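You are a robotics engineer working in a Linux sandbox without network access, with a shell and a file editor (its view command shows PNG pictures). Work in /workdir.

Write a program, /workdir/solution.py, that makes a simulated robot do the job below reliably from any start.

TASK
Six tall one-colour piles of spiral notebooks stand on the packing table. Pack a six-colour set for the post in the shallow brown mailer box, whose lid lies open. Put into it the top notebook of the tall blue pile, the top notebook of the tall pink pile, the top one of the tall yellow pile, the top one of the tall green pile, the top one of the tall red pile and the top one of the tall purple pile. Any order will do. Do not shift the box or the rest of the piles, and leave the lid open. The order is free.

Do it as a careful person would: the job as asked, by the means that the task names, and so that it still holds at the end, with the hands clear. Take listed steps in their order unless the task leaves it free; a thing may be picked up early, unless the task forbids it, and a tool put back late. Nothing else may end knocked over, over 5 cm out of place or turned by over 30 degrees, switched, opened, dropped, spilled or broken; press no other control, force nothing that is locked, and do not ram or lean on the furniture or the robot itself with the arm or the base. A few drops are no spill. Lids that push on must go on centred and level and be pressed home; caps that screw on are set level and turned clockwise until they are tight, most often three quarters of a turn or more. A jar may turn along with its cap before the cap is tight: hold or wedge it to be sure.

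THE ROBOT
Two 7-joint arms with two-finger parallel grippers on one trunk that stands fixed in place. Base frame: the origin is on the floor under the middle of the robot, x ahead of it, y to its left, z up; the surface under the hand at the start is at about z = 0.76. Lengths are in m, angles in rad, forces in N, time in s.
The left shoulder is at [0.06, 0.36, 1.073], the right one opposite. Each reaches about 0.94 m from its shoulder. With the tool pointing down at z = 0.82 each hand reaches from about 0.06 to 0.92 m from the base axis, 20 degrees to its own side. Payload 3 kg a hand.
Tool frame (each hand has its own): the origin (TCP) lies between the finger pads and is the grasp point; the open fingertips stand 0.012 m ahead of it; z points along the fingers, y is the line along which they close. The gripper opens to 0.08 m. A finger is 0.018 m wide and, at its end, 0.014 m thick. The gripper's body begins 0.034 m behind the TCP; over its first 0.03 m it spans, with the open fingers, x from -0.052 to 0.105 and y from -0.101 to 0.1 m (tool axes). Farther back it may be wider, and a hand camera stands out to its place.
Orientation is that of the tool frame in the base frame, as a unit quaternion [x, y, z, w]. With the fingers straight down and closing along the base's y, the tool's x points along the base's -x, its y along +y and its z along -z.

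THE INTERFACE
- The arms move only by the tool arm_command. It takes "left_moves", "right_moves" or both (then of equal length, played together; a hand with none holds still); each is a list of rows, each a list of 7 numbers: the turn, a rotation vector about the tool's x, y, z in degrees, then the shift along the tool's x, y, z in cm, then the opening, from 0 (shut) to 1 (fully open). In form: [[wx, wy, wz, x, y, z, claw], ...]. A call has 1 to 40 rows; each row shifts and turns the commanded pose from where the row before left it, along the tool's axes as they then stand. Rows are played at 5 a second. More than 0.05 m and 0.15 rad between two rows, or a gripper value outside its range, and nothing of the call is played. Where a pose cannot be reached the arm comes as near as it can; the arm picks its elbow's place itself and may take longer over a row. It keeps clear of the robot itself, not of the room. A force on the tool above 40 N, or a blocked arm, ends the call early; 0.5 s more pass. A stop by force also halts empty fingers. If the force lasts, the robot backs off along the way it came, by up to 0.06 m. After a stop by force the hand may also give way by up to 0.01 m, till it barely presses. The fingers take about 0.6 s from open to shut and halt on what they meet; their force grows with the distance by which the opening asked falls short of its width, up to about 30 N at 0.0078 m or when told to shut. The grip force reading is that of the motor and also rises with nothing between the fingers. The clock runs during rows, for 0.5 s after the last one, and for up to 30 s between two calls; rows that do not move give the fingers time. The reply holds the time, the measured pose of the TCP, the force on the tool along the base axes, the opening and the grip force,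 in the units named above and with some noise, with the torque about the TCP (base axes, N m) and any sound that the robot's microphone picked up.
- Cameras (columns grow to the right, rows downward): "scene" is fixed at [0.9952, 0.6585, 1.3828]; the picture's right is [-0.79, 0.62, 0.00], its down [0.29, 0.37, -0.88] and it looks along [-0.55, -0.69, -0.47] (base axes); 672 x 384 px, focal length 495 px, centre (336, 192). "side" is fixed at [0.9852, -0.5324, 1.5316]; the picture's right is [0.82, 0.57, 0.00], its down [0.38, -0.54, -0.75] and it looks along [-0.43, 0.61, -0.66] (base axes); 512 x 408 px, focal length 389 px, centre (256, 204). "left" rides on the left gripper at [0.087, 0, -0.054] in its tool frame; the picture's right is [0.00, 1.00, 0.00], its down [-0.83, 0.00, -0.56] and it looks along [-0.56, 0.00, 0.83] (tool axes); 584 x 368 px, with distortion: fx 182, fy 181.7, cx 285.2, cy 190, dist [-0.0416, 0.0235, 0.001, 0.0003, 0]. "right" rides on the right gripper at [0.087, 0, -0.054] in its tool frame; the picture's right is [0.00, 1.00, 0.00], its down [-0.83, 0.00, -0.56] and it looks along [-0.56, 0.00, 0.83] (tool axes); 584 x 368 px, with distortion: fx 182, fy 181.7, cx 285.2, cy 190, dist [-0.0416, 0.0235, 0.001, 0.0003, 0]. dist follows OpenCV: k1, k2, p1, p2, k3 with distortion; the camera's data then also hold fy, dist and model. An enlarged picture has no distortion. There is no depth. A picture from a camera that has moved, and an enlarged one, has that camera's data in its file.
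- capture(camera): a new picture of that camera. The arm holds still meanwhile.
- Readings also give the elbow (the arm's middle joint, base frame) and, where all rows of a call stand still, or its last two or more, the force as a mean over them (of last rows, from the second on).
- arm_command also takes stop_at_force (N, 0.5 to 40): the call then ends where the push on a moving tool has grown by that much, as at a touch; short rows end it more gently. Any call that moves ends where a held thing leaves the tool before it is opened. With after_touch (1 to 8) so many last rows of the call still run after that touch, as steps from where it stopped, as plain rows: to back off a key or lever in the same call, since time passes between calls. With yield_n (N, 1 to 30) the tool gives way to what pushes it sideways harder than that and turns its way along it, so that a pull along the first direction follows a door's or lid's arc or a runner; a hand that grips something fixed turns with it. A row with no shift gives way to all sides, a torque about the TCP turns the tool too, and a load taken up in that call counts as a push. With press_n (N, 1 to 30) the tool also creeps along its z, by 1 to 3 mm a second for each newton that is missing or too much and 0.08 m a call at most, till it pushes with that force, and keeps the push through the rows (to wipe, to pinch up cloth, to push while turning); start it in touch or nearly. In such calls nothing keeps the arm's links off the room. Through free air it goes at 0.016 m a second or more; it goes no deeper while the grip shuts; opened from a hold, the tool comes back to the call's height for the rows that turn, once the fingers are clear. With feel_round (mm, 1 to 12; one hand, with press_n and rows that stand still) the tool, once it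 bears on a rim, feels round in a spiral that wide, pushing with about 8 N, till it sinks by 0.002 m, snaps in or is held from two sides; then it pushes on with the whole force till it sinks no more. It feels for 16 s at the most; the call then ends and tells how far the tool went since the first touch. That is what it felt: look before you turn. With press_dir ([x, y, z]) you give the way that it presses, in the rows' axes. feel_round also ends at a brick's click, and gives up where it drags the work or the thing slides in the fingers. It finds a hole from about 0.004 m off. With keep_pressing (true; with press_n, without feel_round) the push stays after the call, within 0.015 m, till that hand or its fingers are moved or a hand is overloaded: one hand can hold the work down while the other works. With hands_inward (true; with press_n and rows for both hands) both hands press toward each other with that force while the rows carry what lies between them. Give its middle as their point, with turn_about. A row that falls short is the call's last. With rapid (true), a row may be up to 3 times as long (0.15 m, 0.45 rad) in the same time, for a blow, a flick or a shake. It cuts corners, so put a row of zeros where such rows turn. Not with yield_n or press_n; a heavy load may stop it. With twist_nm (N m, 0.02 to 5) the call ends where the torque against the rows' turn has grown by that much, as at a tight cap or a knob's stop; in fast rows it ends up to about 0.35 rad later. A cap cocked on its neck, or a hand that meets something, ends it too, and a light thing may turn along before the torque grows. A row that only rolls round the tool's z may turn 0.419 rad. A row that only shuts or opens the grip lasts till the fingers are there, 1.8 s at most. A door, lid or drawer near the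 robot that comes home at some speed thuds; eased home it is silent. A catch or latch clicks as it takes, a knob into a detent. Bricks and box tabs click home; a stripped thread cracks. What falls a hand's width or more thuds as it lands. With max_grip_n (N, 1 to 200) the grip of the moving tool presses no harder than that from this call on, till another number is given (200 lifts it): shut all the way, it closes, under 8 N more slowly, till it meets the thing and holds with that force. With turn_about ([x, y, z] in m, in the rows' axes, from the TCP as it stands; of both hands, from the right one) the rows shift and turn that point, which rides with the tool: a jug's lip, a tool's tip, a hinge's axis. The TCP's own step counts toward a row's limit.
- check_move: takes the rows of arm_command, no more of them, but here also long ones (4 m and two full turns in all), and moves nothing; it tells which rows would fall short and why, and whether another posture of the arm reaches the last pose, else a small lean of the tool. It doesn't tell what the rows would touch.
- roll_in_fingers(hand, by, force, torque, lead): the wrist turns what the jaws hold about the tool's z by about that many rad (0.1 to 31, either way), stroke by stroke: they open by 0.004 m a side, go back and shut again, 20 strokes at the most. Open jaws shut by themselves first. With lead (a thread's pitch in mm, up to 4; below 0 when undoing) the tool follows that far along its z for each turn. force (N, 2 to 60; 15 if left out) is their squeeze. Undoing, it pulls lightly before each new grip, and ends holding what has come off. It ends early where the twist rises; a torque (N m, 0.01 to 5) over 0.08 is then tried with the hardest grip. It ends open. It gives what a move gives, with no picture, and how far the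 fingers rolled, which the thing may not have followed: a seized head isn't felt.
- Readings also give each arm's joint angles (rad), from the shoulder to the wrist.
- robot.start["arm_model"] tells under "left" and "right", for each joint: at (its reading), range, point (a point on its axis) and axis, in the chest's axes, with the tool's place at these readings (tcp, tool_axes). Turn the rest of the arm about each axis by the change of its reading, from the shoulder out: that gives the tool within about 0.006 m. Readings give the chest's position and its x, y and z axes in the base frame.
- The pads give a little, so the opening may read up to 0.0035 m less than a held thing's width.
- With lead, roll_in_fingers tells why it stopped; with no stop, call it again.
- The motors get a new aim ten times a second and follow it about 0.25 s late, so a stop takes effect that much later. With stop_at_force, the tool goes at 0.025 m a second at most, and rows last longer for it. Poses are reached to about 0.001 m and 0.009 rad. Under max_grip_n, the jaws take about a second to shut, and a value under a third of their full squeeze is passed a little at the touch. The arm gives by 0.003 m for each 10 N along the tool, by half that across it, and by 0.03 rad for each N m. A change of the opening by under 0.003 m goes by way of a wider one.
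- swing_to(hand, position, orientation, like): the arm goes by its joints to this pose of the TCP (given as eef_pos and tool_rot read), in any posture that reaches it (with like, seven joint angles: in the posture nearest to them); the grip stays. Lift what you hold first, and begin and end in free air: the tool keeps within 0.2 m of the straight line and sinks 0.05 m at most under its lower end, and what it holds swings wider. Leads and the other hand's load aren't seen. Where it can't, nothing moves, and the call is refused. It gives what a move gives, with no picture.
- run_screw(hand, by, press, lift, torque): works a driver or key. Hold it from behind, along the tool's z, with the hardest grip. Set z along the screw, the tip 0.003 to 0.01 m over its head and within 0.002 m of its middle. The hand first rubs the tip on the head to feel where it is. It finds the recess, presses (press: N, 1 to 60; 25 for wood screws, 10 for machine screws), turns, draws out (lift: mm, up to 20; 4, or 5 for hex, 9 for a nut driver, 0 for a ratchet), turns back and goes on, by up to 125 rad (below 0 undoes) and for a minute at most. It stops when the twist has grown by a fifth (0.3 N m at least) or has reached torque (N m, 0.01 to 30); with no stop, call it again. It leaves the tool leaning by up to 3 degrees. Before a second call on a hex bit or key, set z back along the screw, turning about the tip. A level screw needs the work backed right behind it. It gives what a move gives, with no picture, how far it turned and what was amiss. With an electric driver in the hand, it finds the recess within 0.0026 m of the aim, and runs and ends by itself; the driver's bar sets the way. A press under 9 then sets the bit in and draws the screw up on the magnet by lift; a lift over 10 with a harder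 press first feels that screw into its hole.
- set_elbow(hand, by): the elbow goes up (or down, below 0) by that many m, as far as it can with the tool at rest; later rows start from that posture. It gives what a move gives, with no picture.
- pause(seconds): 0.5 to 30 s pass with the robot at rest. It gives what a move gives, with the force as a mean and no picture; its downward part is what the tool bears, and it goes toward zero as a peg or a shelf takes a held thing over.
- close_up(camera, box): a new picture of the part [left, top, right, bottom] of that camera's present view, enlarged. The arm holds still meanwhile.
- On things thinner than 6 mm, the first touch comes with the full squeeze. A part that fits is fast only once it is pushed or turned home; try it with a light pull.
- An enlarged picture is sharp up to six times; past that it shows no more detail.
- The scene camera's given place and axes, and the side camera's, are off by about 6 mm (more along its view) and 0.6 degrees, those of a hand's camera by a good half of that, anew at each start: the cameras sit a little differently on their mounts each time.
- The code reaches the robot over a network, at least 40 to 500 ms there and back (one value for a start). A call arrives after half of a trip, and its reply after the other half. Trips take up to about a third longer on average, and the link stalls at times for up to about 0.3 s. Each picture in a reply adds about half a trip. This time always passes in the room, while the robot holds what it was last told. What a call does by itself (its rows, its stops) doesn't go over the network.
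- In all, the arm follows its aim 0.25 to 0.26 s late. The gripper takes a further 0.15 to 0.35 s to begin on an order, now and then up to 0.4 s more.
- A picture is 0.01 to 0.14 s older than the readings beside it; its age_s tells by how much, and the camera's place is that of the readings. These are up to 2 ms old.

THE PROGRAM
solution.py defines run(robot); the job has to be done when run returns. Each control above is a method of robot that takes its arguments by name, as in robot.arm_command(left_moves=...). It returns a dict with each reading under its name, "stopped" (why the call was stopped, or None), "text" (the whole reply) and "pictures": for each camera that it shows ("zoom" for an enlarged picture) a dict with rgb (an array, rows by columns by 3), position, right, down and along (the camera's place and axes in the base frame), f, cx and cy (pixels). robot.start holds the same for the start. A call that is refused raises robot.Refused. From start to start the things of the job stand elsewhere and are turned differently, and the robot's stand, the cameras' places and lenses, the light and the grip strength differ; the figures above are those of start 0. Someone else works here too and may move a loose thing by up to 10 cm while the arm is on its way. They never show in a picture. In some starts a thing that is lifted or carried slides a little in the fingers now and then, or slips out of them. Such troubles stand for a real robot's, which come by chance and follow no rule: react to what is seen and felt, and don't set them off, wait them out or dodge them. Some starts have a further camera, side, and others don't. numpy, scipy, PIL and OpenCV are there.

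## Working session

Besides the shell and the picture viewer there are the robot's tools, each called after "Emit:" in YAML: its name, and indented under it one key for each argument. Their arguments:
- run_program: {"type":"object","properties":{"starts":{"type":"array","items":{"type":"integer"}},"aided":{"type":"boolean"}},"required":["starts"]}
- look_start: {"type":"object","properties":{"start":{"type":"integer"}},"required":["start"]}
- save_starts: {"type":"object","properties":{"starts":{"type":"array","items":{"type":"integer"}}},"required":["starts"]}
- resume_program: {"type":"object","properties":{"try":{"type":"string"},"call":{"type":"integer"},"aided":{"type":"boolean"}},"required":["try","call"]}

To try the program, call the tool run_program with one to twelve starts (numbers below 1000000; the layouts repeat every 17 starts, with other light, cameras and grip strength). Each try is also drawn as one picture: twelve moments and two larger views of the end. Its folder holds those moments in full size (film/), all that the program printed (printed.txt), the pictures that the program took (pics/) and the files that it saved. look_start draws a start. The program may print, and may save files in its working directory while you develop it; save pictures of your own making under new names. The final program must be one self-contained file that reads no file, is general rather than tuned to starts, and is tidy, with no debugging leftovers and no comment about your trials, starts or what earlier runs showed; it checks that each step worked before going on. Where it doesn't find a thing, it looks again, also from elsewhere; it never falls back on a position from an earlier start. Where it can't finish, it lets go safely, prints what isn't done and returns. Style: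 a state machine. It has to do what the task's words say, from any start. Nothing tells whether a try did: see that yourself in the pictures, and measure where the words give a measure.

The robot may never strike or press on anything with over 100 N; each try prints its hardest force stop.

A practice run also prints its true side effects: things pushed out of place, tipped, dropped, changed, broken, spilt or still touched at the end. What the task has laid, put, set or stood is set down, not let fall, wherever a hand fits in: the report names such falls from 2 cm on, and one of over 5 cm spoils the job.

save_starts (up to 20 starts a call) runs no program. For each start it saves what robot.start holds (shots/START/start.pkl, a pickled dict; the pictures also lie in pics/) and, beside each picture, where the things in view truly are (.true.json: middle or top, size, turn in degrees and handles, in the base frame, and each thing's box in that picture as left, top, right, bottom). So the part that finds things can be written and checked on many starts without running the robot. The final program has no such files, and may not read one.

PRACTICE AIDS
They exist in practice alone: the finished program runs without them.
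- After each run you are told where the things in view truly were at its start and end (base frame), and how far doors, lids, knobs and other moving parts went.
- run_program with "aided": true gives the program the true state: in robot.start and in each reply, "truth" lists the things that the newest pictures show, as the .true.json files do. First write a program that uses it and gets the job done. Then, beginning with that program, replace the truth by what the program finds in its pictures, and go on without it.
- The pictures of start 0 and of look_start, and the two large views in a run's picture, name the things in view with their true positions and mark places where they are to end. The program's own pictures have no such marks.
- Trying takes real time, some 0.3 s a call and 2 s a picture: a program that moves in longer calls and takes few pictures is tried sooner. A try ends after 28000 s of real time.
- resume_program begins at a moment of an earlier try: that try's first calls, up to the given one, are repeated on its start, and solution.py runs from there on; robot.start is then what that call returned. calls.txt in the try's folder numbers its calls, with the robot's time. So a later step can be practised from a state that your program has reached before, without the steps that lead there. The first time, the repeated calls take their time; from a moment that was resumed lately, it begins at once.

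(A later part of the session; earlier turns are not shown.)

```bash
cd /workdir && mkdir -p v && cat > mont.py <<'E'
import cv2,numpy as np,sys,os
def mont(files,cols,out,scale=1.0,labels=None):
    ims=[]
    for i,f in enumerate(files):
        im=cv2.imread(f) if isinstance(f,str) else f
        if im is None: continue
        im=cv2.resize(im,None,fx=scale,fy=scale,interpolation=cv2.INTER_CUBIC if scale>1 else cv2.INTER_AREA)
        cv2.putText(im,str(labels[i] if labels else i),(4,18),0,0.6,(0,255,255),2)
        ims.append(im)
    h=max(i.shape[0] for i in ims);w=max(i.shape[1] for i in ims)
    rows=-(-len(ims)//cols)
    o=np.zeros((rows*h,cols*w,3),np.uint8)
    for k,im in enumerate(ims):
        o[k//cols*h:k//cols*h+im.shape[0],k%cols*w:k%cols*w+im.shape[1]]=im
    cv2.imwrite(out,o)
if __name__=='__main__':
    mont(sys.argv[4:],int(sys.argv[2]),sys.argv[1],float(sys.argv[3]),[os.path.basename(f)[:-4] for f in sys.argv[4:]])
E
python3 -c "
from mont import *
for c in ['scene','left','right']:
    mont([f'shots/{i}/pics/000_{c}.png' for i in range(9)],3,f'v/{c}a.png')
    mont([f'shots/{i}/pics/000_{c}.png' for i in range(9,17)],3,f'v/{c}b.png',labels=list(range(9,17)))
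"
python3 - <<'E'
import json,pickle,glob
for i in range(17):
    s=pickle.load(open(f'/workdir/shots/{i}/start.pkl','rb'))
    print('==',i,list(s['pictures']),s['chest position'],s['left_eef_pos'],s['right_eef_pos'],s['pictures']['scene']['position'], s['pictures']['scene']['f'], s['pictures']['left']['f'],s['pictures']['right']['f'])
    th={}
    for f in glob.glob(f'/workdir/shots/{i}/pics/*.true.json'):
        for t in json.load(open(f))['things']:
            th[(t['name'],tuple(t['centre']))]=t
    for k in sorted(th,key=lambda k:(k[0],k[1][1])):
        t=th[k]
        if 'size' in t: print('  ',t['name'],t['centre'],t['size'],t['yaw'],t['tilt'],t['foot_top_z'])
        elif t['name']=='mailer box flap': print('  ',t['name'],t['centre'])
E
```

```text
== 0 ['scene', 'right', 'left', 'side'] [-0.0, -0.0, 1.073] [0.503, 0.279, 1.2155] [0.5379, -0.2688, 1.1805] [0.9952 0.6585 1.3828] 495.4 182.0 182.0
   mailer box [0.332, 0.135, 0.792] [0.26, 0.18, 0.064] 122.0 0 [0.76, 0.824]
   mailer box flap [0.548, -0.213, 0.876]
   spiral notebook [0.742, -0.281, 0.895] [0.082, 0.125, 0.012] 100.0 2 [0.888, 0.903]
   spiral notebook [0.715, -0.275, 0.906] [0.082, 0.125, 0.012] 90.0 1 [0.899, 0.913]
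   spiral notebook [0.74, -0.263, 0.887] [0.082, 0.125, 0.012] -78.0 2 [0.88, 0.895]
   spiral notebook [0.72, -0.172, 0.906] [0.082, 0.125, 0.012] 90.0 1 [0.899, 0.913]
   spiral notebook [0.715, -0.058, 0.896] [0.082, 0.125, 0.012] 90.0 2 [0.889, 0.903]
   spiral notebook [0.714, 0.062, 0.916] [0.082, 0.125, 0.012] 90.0 4 [0.907, 0.925]
   spiral notebook [0.719, 0.172, 0.924] [0.082, 0.125, 0.012] 90.0 1 [0.917, 0.931]
   spiral notebook [0.75, 0.302, 0.94] [0.082, 0.125, 0.012] 90.0 2 [0.932, 0.949]
== 1 ['scene', 'right', 'left', 'side'] [-0.0001, 0.0001, 1.073] [0.5774, 0.2643, 1.1267] [0.5722, -0.3238, 1.1459] [ 1.4662 -0.3252  1.2381] 500.3 182.0 182.0
   binding coil [0.839, 0.408, 0.886] [0.012, 0.12, 0.012] -176.0 0 [0.88, 0.893]
   binding coil [0.854, 0.409, 0.886] [0.012, 0.12, 0.012] -176.0 0 [0.88, 0.893]
   mailer box [0.543, 0.193, 0.792] [0.26, 0.18, 0.064] 57.0 0 [0.76, 0.824]
   spiral notebook [0.865, -0.325, 0.906] [0.082, 0.125, 0.012] 90.0 1 [0.899, 0.913]
   spiral notebook [0.87, -0.222, 0.906] [0.082, 0.125, 0.012] 90.0 1 [0.899, 0.913]
   spiral notebook [0.865, -0.108, 0.896] [0.082, 0.125, 0.012] 90.0 2 [0.889, 0.903]
   spiral notebook [0.864, 0.012, 0.916] [0.082, 0.125, 0.012] 90.0 4 [0.907, 0.925]
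   spiral notebook [0.869, 0.122, 0.924] [0.082, 0.125, 0.012] 90.0 1 [0.917, 0.931]
   spiral notebook [0.9, 0.252, 0.94] [0.082, 0.125, 0.012] 90.0 2 [0.932, 0.949]
== 2 ['scene', 'right', 'left', 'side'] [0.0, 0.0002, 1.0731] [0.5075, 0.1542, 1.1958] [0.5155, -0.2976, 1.1856] [ 0.8003 -0.8386  1.1762] 452.3 182.0 182.0
   mailer box [0.469, -0.205, 0.792] [0.26, 0.18, 0.064] -67.0 0 [0.76, 0.824]
   spiral notebook [0.742, -0.281, 0.895] [0.082, 0.125, 0.012] 100.0 2 [0.888, 0.903]
   spiral notebook [0.715, -0.275, 0.906] [0.082, 0.125, 0.012] 90.0 1 [0.899, 0.913]
   spiral notebook [0.72, -0.172, 0.906] [0.082, 0.125, 0.012] 90.0 1 [0.899, 0.913]
   spiral notebook [0.715, -0.058, 0.896] [0.082, 0.125, 0.012] 90.0 2 [0.889, 0.903]
   spiral notebook [0.714, 0.062, 0.916] [0.082, 0.125, 0.012] 90.0 4 [0.907, 0.925]
   spiral notebook [0.743, 0.169, 0.913] [0.082, 0.125, 0.012] 86.0 2 [0.906, 0.921]
   spiral notebook [0.719, 0.172, 0.924] [0.082, 0.125, 0.012] 90.0 1 [0.917, 0.931]
   spiral notebook [0.75, 0.302, 0.94] [0.082, 0.125, 0.012] 90.0 2 [0.932, 0.949]
== 3 ['scene', 'right', 'left', 'side'] [-0.0001, 0.0, 1.073] [0.5992, 0.3488, 1.1771] [0.61, -0.2203, 1.1918] [1.1773 0.7251 1.2912] 527.5 182.0 182.0
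   mailer box [0.507, -0.039, 0.792] [0.26, 0.18, 0.064] 40.0 0 [0.76, 0.824]
   spiral notebook [0.815, -0.175, 0.906] [0.082, 0.125, 0.012] 90.0 1 [0.899, 0.913]
   spiral notebook [0.82, -0.072, 0.906] [0.082, 0.125, 0.012] 90.0 1 [0.899, 0.913]
   spiral notebook [0.815, 0.042, 0.896] [0.082, 0.125, 0.012] 90.0 2 [0.889, 0.903]
   spiral notebook [0.814, 0.162, 0.916] [0.082, 0.125, 0.012] 90.0 4 [0.907, 0.925]
   spiral notebook [0.843, 0.269, 0.913] [0.082, 0.125, 0.012] 86.0 2 [0.906, 0.921]
   spiral notebook [0.819, 0.272, 0.924] [0.082, 0.125, 0.012] 90.0 1 [0.917, 0.931]
   spiral notebook [0.844, 0.286, 0.905] [0.082, 0.125, 0.012] -94.0 2 [0.897, 0.913]
   spiral notebook [0.85, 0.402, 0.94] [0.082, 0.125, 0.012] 90.0 2 [0.932, 0.949]
== 4 ['scene', 'right', 'left', 'side'] [0.0, 0.0, 1.073] [0.5763, 0.3268, 1.1955] [0.6005, -0.2026, 1.2248] [ 0.3006 -0.7664  1.1698] 527.5 182.0 182.0
   mailer box [0.504, 0.083, 0.792] [0.26, 0.18, 0.064] -75.0 0 [0.76, 0.824]
   spiral notebook [0.765, -0.225, 0.906] [0.082, 0.125, 0.012] 90.0 1 [0.899, 0.913]
   spiral notebook [0.77, -0.122, 0.906] [0.082, 0.125, 0.012] 90.0 1 [0.899, 0.913]
   spiral notebook [0.765, -0.008, 0.896] [0.082, 0.125, 0.012] 90.0 2 [0.889, 0.903]
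   spiral notebook [0.764, 0.112, 0.916] [0.082, 0.125, 0.012] 90.0 4 [0.907, 0.925]
   spiral notebook [0.769, 0.222, 0.924] [0.082, 0.125, 0.012] 90.0 1 [0.917, 0.931]
   spiral notebook [0.819, 0.348, 0.922] [0.082, 0.125, 0.012] 83.0 1 [0.915, 0.93]
   spiral notebook [0.8, 0.352, 0.94] [0.082, 0.125, 0.012] 90.0 2 [0.932, 0.949]
   spiral notebook [0.823, 0.364, 0.931] [0.082, 0.125, 0.012] -96.0 1 [0.923, 0.938]
== 5 ['scene', 'right', 'left', 'side'] [-0.0001, 0.0, 1.0729] [0.3669, 0.6464, 1.1302] [0.6379, -0.2733, 1.1732] [0.5644 1.1375 1.2413] 527.5 182.0 182.0
   mailer box [0.537, -0.007, 0.792] [0.26, 0.18, 0.064] -46.0 0 [0.76, 0.824]
   spiral notebook [0.792, -0.281, 0.895] [0.082, 0.125, 0.012] 100.0 2 [0.888, 0.903]
   spiral notebook [0.765, -0.275, 0.906] [0.082, 0.125, 0.012] 90.0 1 [0.899, 0.913]
   spiral notebook [0.79, -0.263, 0.887] [0.082, 0.125, 0.012] -78.0 2 [0.88, 0.895]
   spiral notebook [0.77, -0.172, 0.906] [0.082, 0.125, 0.012] 90.0 1 [0.899, 0.913]
   spiral notebook [0.794, -0.169, 0.896] [0.082, 0.125, 0.012] 95.0 2 [0.888, 0.903]
   spiral notebook [0.765, -0.058, 0.896] [0.082, 0.125, 0.012] 90.0 2 [0.889, 0.903]
   spiral notebook [0.764, 0.062, 0.916] [0.082, 0.125, 0.012] 90.0 4 [0.907, 0.925]
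   spiral notebook [0.769, 0.172, 0.924] [0.082, 0.125, 0.012] 90.0 1 [0.917, 0.931]
   spiral notebook [0.8, 0.302, 0.94] [0.082, 0.125, 0.012] 90.0 2 [0.932, 0.949]
   stiff spiral notebook [0.793, -0.278, 0.878] [0.082, 0.125, 0.012] 100.0 2 [0.87, 0.886]
== 6 ['scene', 'right', 'left', 'side'] [-0.0, -0.0, 1.0728] [0.6124, 0.2585, 1.1468] [0.5984, -0.2282, 1.2236] [0.1798 0.7823 1.2599] 472.7 182.0 182.0
   mailer box [0.478, 0.081, 0.792] [0.26, 0.18, 0.064] -71.0 0 [0.76, 0.824]
   spiral notebook [0.715, -0.275, 0.906] [0.082, 0.125, 0.012] 90.0 1 [0.899, 0.913]
   spiral notebook [0.72, -0.172, 0.906] [0.082, 0.125, 0.012] 90.0 1 [0.899, 0.913]
   spiral notebook [0.715, -0.058, 0.896] [0.082, 0.125, 0.012] 90.0 2 [0.889, 0.903]
   spiral notebook [0.714, 0.062, 0.916] [0.082, 0.125, 0.012] 90.0 4 [0.907, 0.925]
   spiral notebook [0.743, 0.169, 0.913] [0.082, 0.125, 0.012] 86.0 2 [0.906, 0.921]
   spiral notebook [0.719, 0.172, 0.924] [0.082, 0.125, 0.012] 90.0 1 [0.917, 0.931]
   spiral notebook [0.769, 0.297, 0.922] [0.082, 0.125, 0.012] 83.0 1 [0.915, 0.93]
   spiral notebook [0.75, 0.302, 0.94] [0.082, 0.125, 0.012] 90.0 2 [0.932, 0.949]
   spiral notebook [0.773, 0.314, 0.931] [0.082, 0.125, 0.012] -96.0 1 [0.923, 0.938]
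== 7 ['scene', 'right', 'left', 'side'] [0.0001, -0.0001, 1.0728] [0.5025, 0.1715, 1.233] [0.5829, -0.3578, 1.1987] [ 1.2237 -0.6182  1.3517] 448.0 182.0 182.0
   mailer box [0.472, -0.32, 0.792] [0.26, 0.18, 0.064] 35.0 0 [0.76, 0.824]
   spiral notebook [0.792, -0.331, 0.895] [0.082, 0.125, 0.012] 100.0 2 [0.888, 0.903]
   spiral notebook [0.765, -0.325, 0.906] [0.082, 0.125, 0.012] 90.0 1 [0.899, 0.913]
   spiral notebook [0.79, -0.313, 0.887] [0.082, 0.125, 0.012] -78.0 2 [0.88, 0.895]
   spiral notebook [0.77, -0.222, 0.906] [0.082, 0.125, 0.012] 90.0 1 [0.899, 0.913]
   spiral notebook [0.765, -0.108, 0.896] [0.082, 0.125, 0.012] 90.0 2 [0.889, 0.903]
   spiral notebook [0.764, 0.012, 0.916] [0.082, 0.125, 0.012] 90.0 4 [0.907, 0.925]
   spiral notebook [0.769, 0.122, 0.924] [0.082, 0.125, 0.012] 90.0 1 [0.917, 0.931]
   spiral notebook [0.8, 0.252, 0.94] [0.082, 0.125, 0.012] 90.0 2 [0.932, 0.949]
   stiff spiral notebook [0.793, -0.328, 0.878] [0.082, 0.125, 0.012] 100.0 2 [0.87, 0.886]
   stiff spiral notebook [0.791, -0.311, 0.87] [0.082, 0.125, 0.012] -79.0 2 [0.862, 0.877]
== 8 ['scene', 'right', 'left', 'side'] [-0.0001, 0.0002, 1.073] [0.6565, 0.227, 1.1241] [0.4855, -0.2301, 1.2238] [0.0367 0.7158 1.1608] 461.1 182.0 182.0
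   mailer box [0.496, 0.086, 0.792] [0.26, 0.18, 0.064] 45.0 0 [0.76, 0.824]
   spiral notebook [0.715, -0.275, 0.906] [0.082, 0.125, 0.012] 90.0 1 [0.899, 0.913]
   spiral notebook [0.72, -0.172, 0.906] [0.082, 0.125, 0.012] 90.0 1 [0.899, 0.913]
   spiral notebook [0.715, -0.058, 0.896] [0.082, 0.125, 0.012] 90.0 2 [0.889, 0.903]
   spiral notebook [0.714, 0.062, 0.916] [0.082, 0.125, 0.012] 90.0 4 [0.907, 0.925]
   spiral notebook [0.743, 0.169, 0.913] [0.082, 0.125, 0.012] 86.0 2 [0.906, 0.921]
   spiral notebook [0.719, 0.172, 0.924] [0.082, 0.125, 0.012] 90.0 1 [0.917, 0.931]
   spiral notebook [0.744, 0.186, 0.905] [0.082, 0.125, 0.012] -94.0 2 [0.897, 0.913]
   spiral notebook [0.769, 0.297, 0.922] [0.082, 0.125, 0.012] 83.0 1 [0.915, 0.93]
   spiral notebook [0.75, 0.302, 0.94] [0.082, 0.125, 0.012] 90.0 2 [0.932, 0.949]
== 9 ['scene', 'right', 'left', 'side'] [0.0, -0.0001, 1.073] [0.59, 0.2395, 1.1649] [0.5142, -0.2316, 1.2197] [ 0.5114 -0.8664  1.1519] 527.5 182.0 182.0
   mailer box [0.418, 0.214, 0.792] [0.26, 0.18, 0.064] -60.0 0 [0.76, 0.824]
   spiral notebook [0.715, -0.275, 0.906] [0.082, 0.125, 0.012] 90.0 1 [0.899, 0.913]
   spiral notebook [0.72, -0.172, 0.906] [0.082, 0.125, 0.012] 90.0 1 [0.899, 0.913]
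   spiral notebook [0.715, -0.058, 0.896] [0.082, 0.125, 0.012] 90.0 2 [0.889, 0.903]
   spiral notebook [0.714, 0.062, 0.916] [0.082, 0.125, 0.012] 90.0 4 [0.907, 0.925]
   spiral notebook [0.743, 0.169, 0.913] [0.082, 0.125, 0.012] 86.0 2 [0.906, 0.921]
   spiral notebook [0.719, 0.172, 0.924] [0.082, 0.125, 0.012] 90.0 1 [0.917, 0.931]
   spiral notebook [0.744, 0.186, 0.905] [0.082, 0.125, 0.012] -94.0 2 [0.897, 0.913]
   spiral notebook [0.769, 0.297, 0.922] [0.082, 0.125, 0.012] 83.0 1 [0.915, 0.93]
   spiral notebook [0.75, 0.302, 0.94] [0.082, 0.125, 0.012] 90.0 2 [0.932, 0.949]
== 10 ['scene', 'right', 'left', 'side'] [0.0001, 0.0001, 1.073] [0.5757, 0.2427, 1.1846] [0.6034, -0.2277, 1.1802] [1.2984 0.2294 1.3325] 527.5 182.0 182.0
   mailer box [0.333, -0.061, 0.792] [0.26, 0.18, 0.064] -91.0 0 [0.76, 0.824]
   spiral notebook [0.742, -0.231, 0.895] [0.082, 0.125, 0.012] 100.0 2 [0.888, 0.903]
   spiral notebook [0.715, -0.225, 0.906] [0.082, 0.125, 0.012] 90.0 1 [0.899, 0.913]
   spiral notebook [0.72, -0.122, 0.906] [0.082, 0.125, 0.012] 90.0 1 [0.899, 0.913]
   spiral notebook [0.715, -0.008, 0.896] [0.082, 0.125, 0.012] 90.0 2 [0.889, 0.903]
   spiral notebook [0.714, 0.112, 0.916] [0.082, 0.125, 0.012] 90.0 4 [0.907, 0.925]
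   spiral notebook [0.743, 0.219, 0.913] [0.082, 0.125, 0.012] 86.0 2 [0.906, 0.921]
   spiral notebook [0.719, 0.222, 0.924] [0.082, 0.125, 0.012] 90.0 1 [0.917, 0.931]
   spiral notebook [0.75, 0.352, 0.94] [0.082, 0.125, 0.012] 90.0 2 [0.932, 0.949]
== 11 ['scene', 'right', 'left', 'side'] [-0.0001, -0.0001, 1.0731] [0.6155, 0.1955, 1.1536] [0.6624, -0.2195, 1.1959] [ 0.2115 -0.7971  1.3332] 479.4 182.0 182.0
   mailer box [0.377, -0.105, 0.792] [0.26, 0.18, 0.064] 110.0 0 [0.76, 0.824]
   spiral notebook [0.715, -0.275, 0.906] [0.082, 0.125, 0.012] 90.0 1 [0.899, 0.913]
   spiral notebook [0.72, -0.172, 0.906] [0.082, 0.125, 0.012] 90.0 1 [0.899, 0.913]
   spiral notebook [0.715, -0.058, 0.896] [0.082, 0.125, 0.012] 90.0 2 [0.889, 0.903]
   spiral notebook [0.714, 0.062, 0.916] [0.082, 0.125, 0.012] 90.0 4 [0.907, 0.925]
   spiral notebook [0.743, 0.169, 0.913] [0.082, 0.125, 0.012] 86.0 2 [0.906, 0.921]
   spiral notebook [0.719, 0.172, 0.924] [0.082, 0.125, 0.012] 90.0 1 [0.917, 0.931]
   spiral notebook [0.744, 0.186, 0.905] [0.082, 0.125, 0.012] -94.0 2 [0.897, 0.913]
   spiral notebook [0.75, 0.302, 0.94] [0.082, 0.125, 0.012] 90.0 2 [0.932, 0.949]
   stiff spiral notebook [0.743, 0.17, 0.896] [0.082, 0.125, 0.012] 88.0 2 [0.888, 0.903]
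== 12 ['scene', 'right', 'left', 'side'] [-0.0, 0.0001, 1.0729] [0.5825, 0.3788, 1.202] [0.6167, -0.1917, 1.1518] [1.1808 0.7225 1.2984] 527.5 182.0 182.0
   mailer box [0.495, -0.024, 0.792] [0.26, 0.18, 0.064] -33.0 0 [0.76, 0.824]
   spiral notebook [0.842, -0.181, 0.895] [0.082, 0.125, 0.012] 100.0 2 [0.888, 0.903]
   spiral notebook [0.815, -0.175, 0.906] [0.082, 0.125, 0.012] 90.0 1 [0.899, 0.913]
   spiral notebook [0.84, -0.163, 0.887] [0.082, 0.125, 0.012] -78.0 2 [0.88, 0.895]
   spiral notebook [0.82, -0.072, 0.906] [0.082, 0.125, 0.012] 90.0 1 [0.899, 0.913]
   spiral notebook [0.815, 0.042, 0.896] [0.082, 0.125, 0.012] 90.0 2 [0.889, 0.903]
   spiral notebook [0.814, 0.162, 0.916] [0.082, 0.125, 0.012] 90.0 4 [0.907, 0.925]
   spiral notebook [0.819, 0.272, 0.924] [0.082, 0.125, 0.012] 90.0 1 [0.917, 0.931]
   spiral notebook [0.85, 0.402, 0.94] [0.082, 0.125, 0.012] 90.0 2 [0.932, 0.949]
   stiff spiral notebook [0.843, -0.178, 0.878] [0.082, 0.125, 0.012] 100.0 2 [0.87, 0.886]
   stiff spiral notebook [0.841, -0.16, 0.87] [0.082, 0.125, 0.012] -79.0 2 [0.862, 0.877]
== 13 ['scene', 'right', 'left', 'side'] [-0.0, -0.0001, 1.0731] [0.6418, 0.1917, 1.1814] [0.6088, -0.2577, 1.1601] [1.4815 0.0407 1.2859] 527.5 182.0 182.0
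   mailer box [0.518, 0.036, 0.792] [0.26, 0.18, 0.064] 31.0 0 [0.76, 0.824]
   spiral notebook [0.865, -0.325, 0.906] [0.082, 0.125, 0.012] 90.0 1 [0.899, 0.913]
   spiral notebook [0.87, -0.222, 0.906] [0.082, 0.125, 0.012] 90.0 1 [0.899, 0.913]
   spiral notebook [0.865, -0.108, 0.896] [0.082, 0.125, 0.012] 90.0 2 [0.889, 0.903]
   spiral notebook [0.864, 0.012, 0.916] [0.082, 0.125, 0.012] 90.0 4 [0.907, 0.925]
   spiral notebook [0.893, 0.119, 0.913] [0.082, 0.125, 0.012] 86.0 2 [0.906, 0.921]
   spiral notebook [0.869, 0.122, 0.924] [0.082, 0.125, 0.012] 90.0 1 [0.917, 0.931]
   spiral notebook [0.894, 0.136, 0.905] [0.082, 0.125, 0.012] -94.0 2 [0.897, 0.913]
   spiral notebook [0.9, 0.252, 0.94] [0.082, 0.125, 0.012] 90.0 2 [0.932, 0.949]
== 14 ['scene', 'right', 'left', 'side'] [0.0, 0.0, 1.0729] [0.5134, 0.0908, 1.1345] [0.5043, -0.3525, 1.1826] [1.1346 0.4497 1.3907] 476.0 182.0 182.0
   mailer box [0.33, -0.308, 0.792] [0.26, 0.18, 0.064] -91.0 0 [0.76, 0.824]
   mailer box flap [0.338, 0.102, 0.876]
   spiral notebook [0.715, -0.325, 0.906] [0.082, 0.125, 0.012] 90.0 1 [0.899, 0.913]
   spiral notebook [0.72, -0.222, 0.906] [0.082, 0.125, 0.012] 90.0 1 [0.899, 0.913]
   spiral notebook [0.715, -0.108, 0.896] [0.082, 0.125, 0.012] 90.0 2 [0.889, 0.903]
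   spiral notebook [0.714, 0.012, 0.916] [0.082, 0.125, 0.012] 90.0 4 [0.907, 0.925]
   spiral notebook [0.743, 0.119, 0.913] [0.082, 0.125, 0.012] 86.0 2 [0.906, 0.921]
   spiral notebook [0.719, 0.122, 0.924] [0.082, 0.125, 0.012] 90.0 1 [0.917, 0.931]
   spiral notebook [0.75, 0.252, 0.94] [0.082, 0.125, 0.012] 90.0 2 [0.932, 0.949]
== 15 ['scene', 'right', 'left', 'side'] [-0.0001, -0.0002, 1.0729] [0.5271, 0.1492, 1.2105] [0.5662, -0.3212, 1.2146] [1.3819 0.2634 1.2542] 527.5 182.0 182.0
   mailer box [0.399, -0.322, 0.792] [0.26, 0.18, 0.064] 55.0 0 [0.76, 0.824]
   spiral notebook [0.792, -0.281, 0.895] [0.082, 0.125, 0.012] 100.0 2 [0.888, 0.903]
   spiral notebook [0.765, -0.275, 0.906] [0.082, 0.125, 0.012] 90.0 1 [0.899, 0.913]
   spiral notebook [0.77, -0.172, 0.906] [0.082, 0.125, 0.012] 90.0 1 [0.899, 0.913]
   spiral notebook [0.765, -0.058, 0.896] [0.082, 0.125, 0.012] 90.0 2 [0.889, 0.903]
   spiral notebook [0.764, 0.062, 0.916] [0.082, 0.125, 0.012] 90.0 4 [0.907, 0.925]
   spiral notebook [0.793, 0.169, 0.913] [0.082, 0.125, 0.012] 86.0 2 [0.906, 0.921]
   spiral notebook [0.769, 0.172, 0.924] [0.082, 0.125, 0.012] 90.0 1 [0.917, 0.931]
   spiral notebook [0.8, 0.302, 0.94] [0.082, 0.125, 0.012] 90.0 2 [0.932, 0.949]
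== 16 ['scene', 'right', 'left', 'side'] [-0.0001, 0.0, 1.0731] [0.4679, 0.7157, 1.1423] [0.5208, -0.2061, 1.2243] [ 1.432  -0.4822  1.2725] 478.2 182.0 182.0
   exercise book [0.57, 0.78, 0.764] [0.152, 0.202, 0.009] 90.0 0 [0.76, 0.769]
   mailer box [0.584, -0.212, 0.792] [0.26, 0.18, 0.064] 11.0 0 [0.76, 0.824]
   spiral notebook [0.915, -0.275, 0.906] [0.082, 0.125, 0.012] 90.0 1 [0.899, 0.913]
   spiral notebook [0.92, -0.172, 0.906] [0.082, 0.125, 0.012] 90.0 1 [0.899, 0.913]
   spiral notebook [0.915, -0.058, 0.896] [0.082, 0.125, 0.012] 90.0 2 [0.889, 0.903]
   spiral notebook [0.914, 0.062, 0.916] [0.082, 0.125, 0.012] 90.0 4 [0.907, 0.925]
   spiral notebook [0.919, 0.172, 0.924] [0.082, 0.125, 0.012] 90.0 1 [0.917, 0.931]
   spiral notebook [0.95, 0.302, 0.94] [0.082, 0.125, 0.012] 90.0 2 [0.932, 0.949]
   wrapped exercise book pack [0.573, 0.825, 0.786] [0.152, 0.202, 0.035] -110.0 0 [0.769, 0.804]
```

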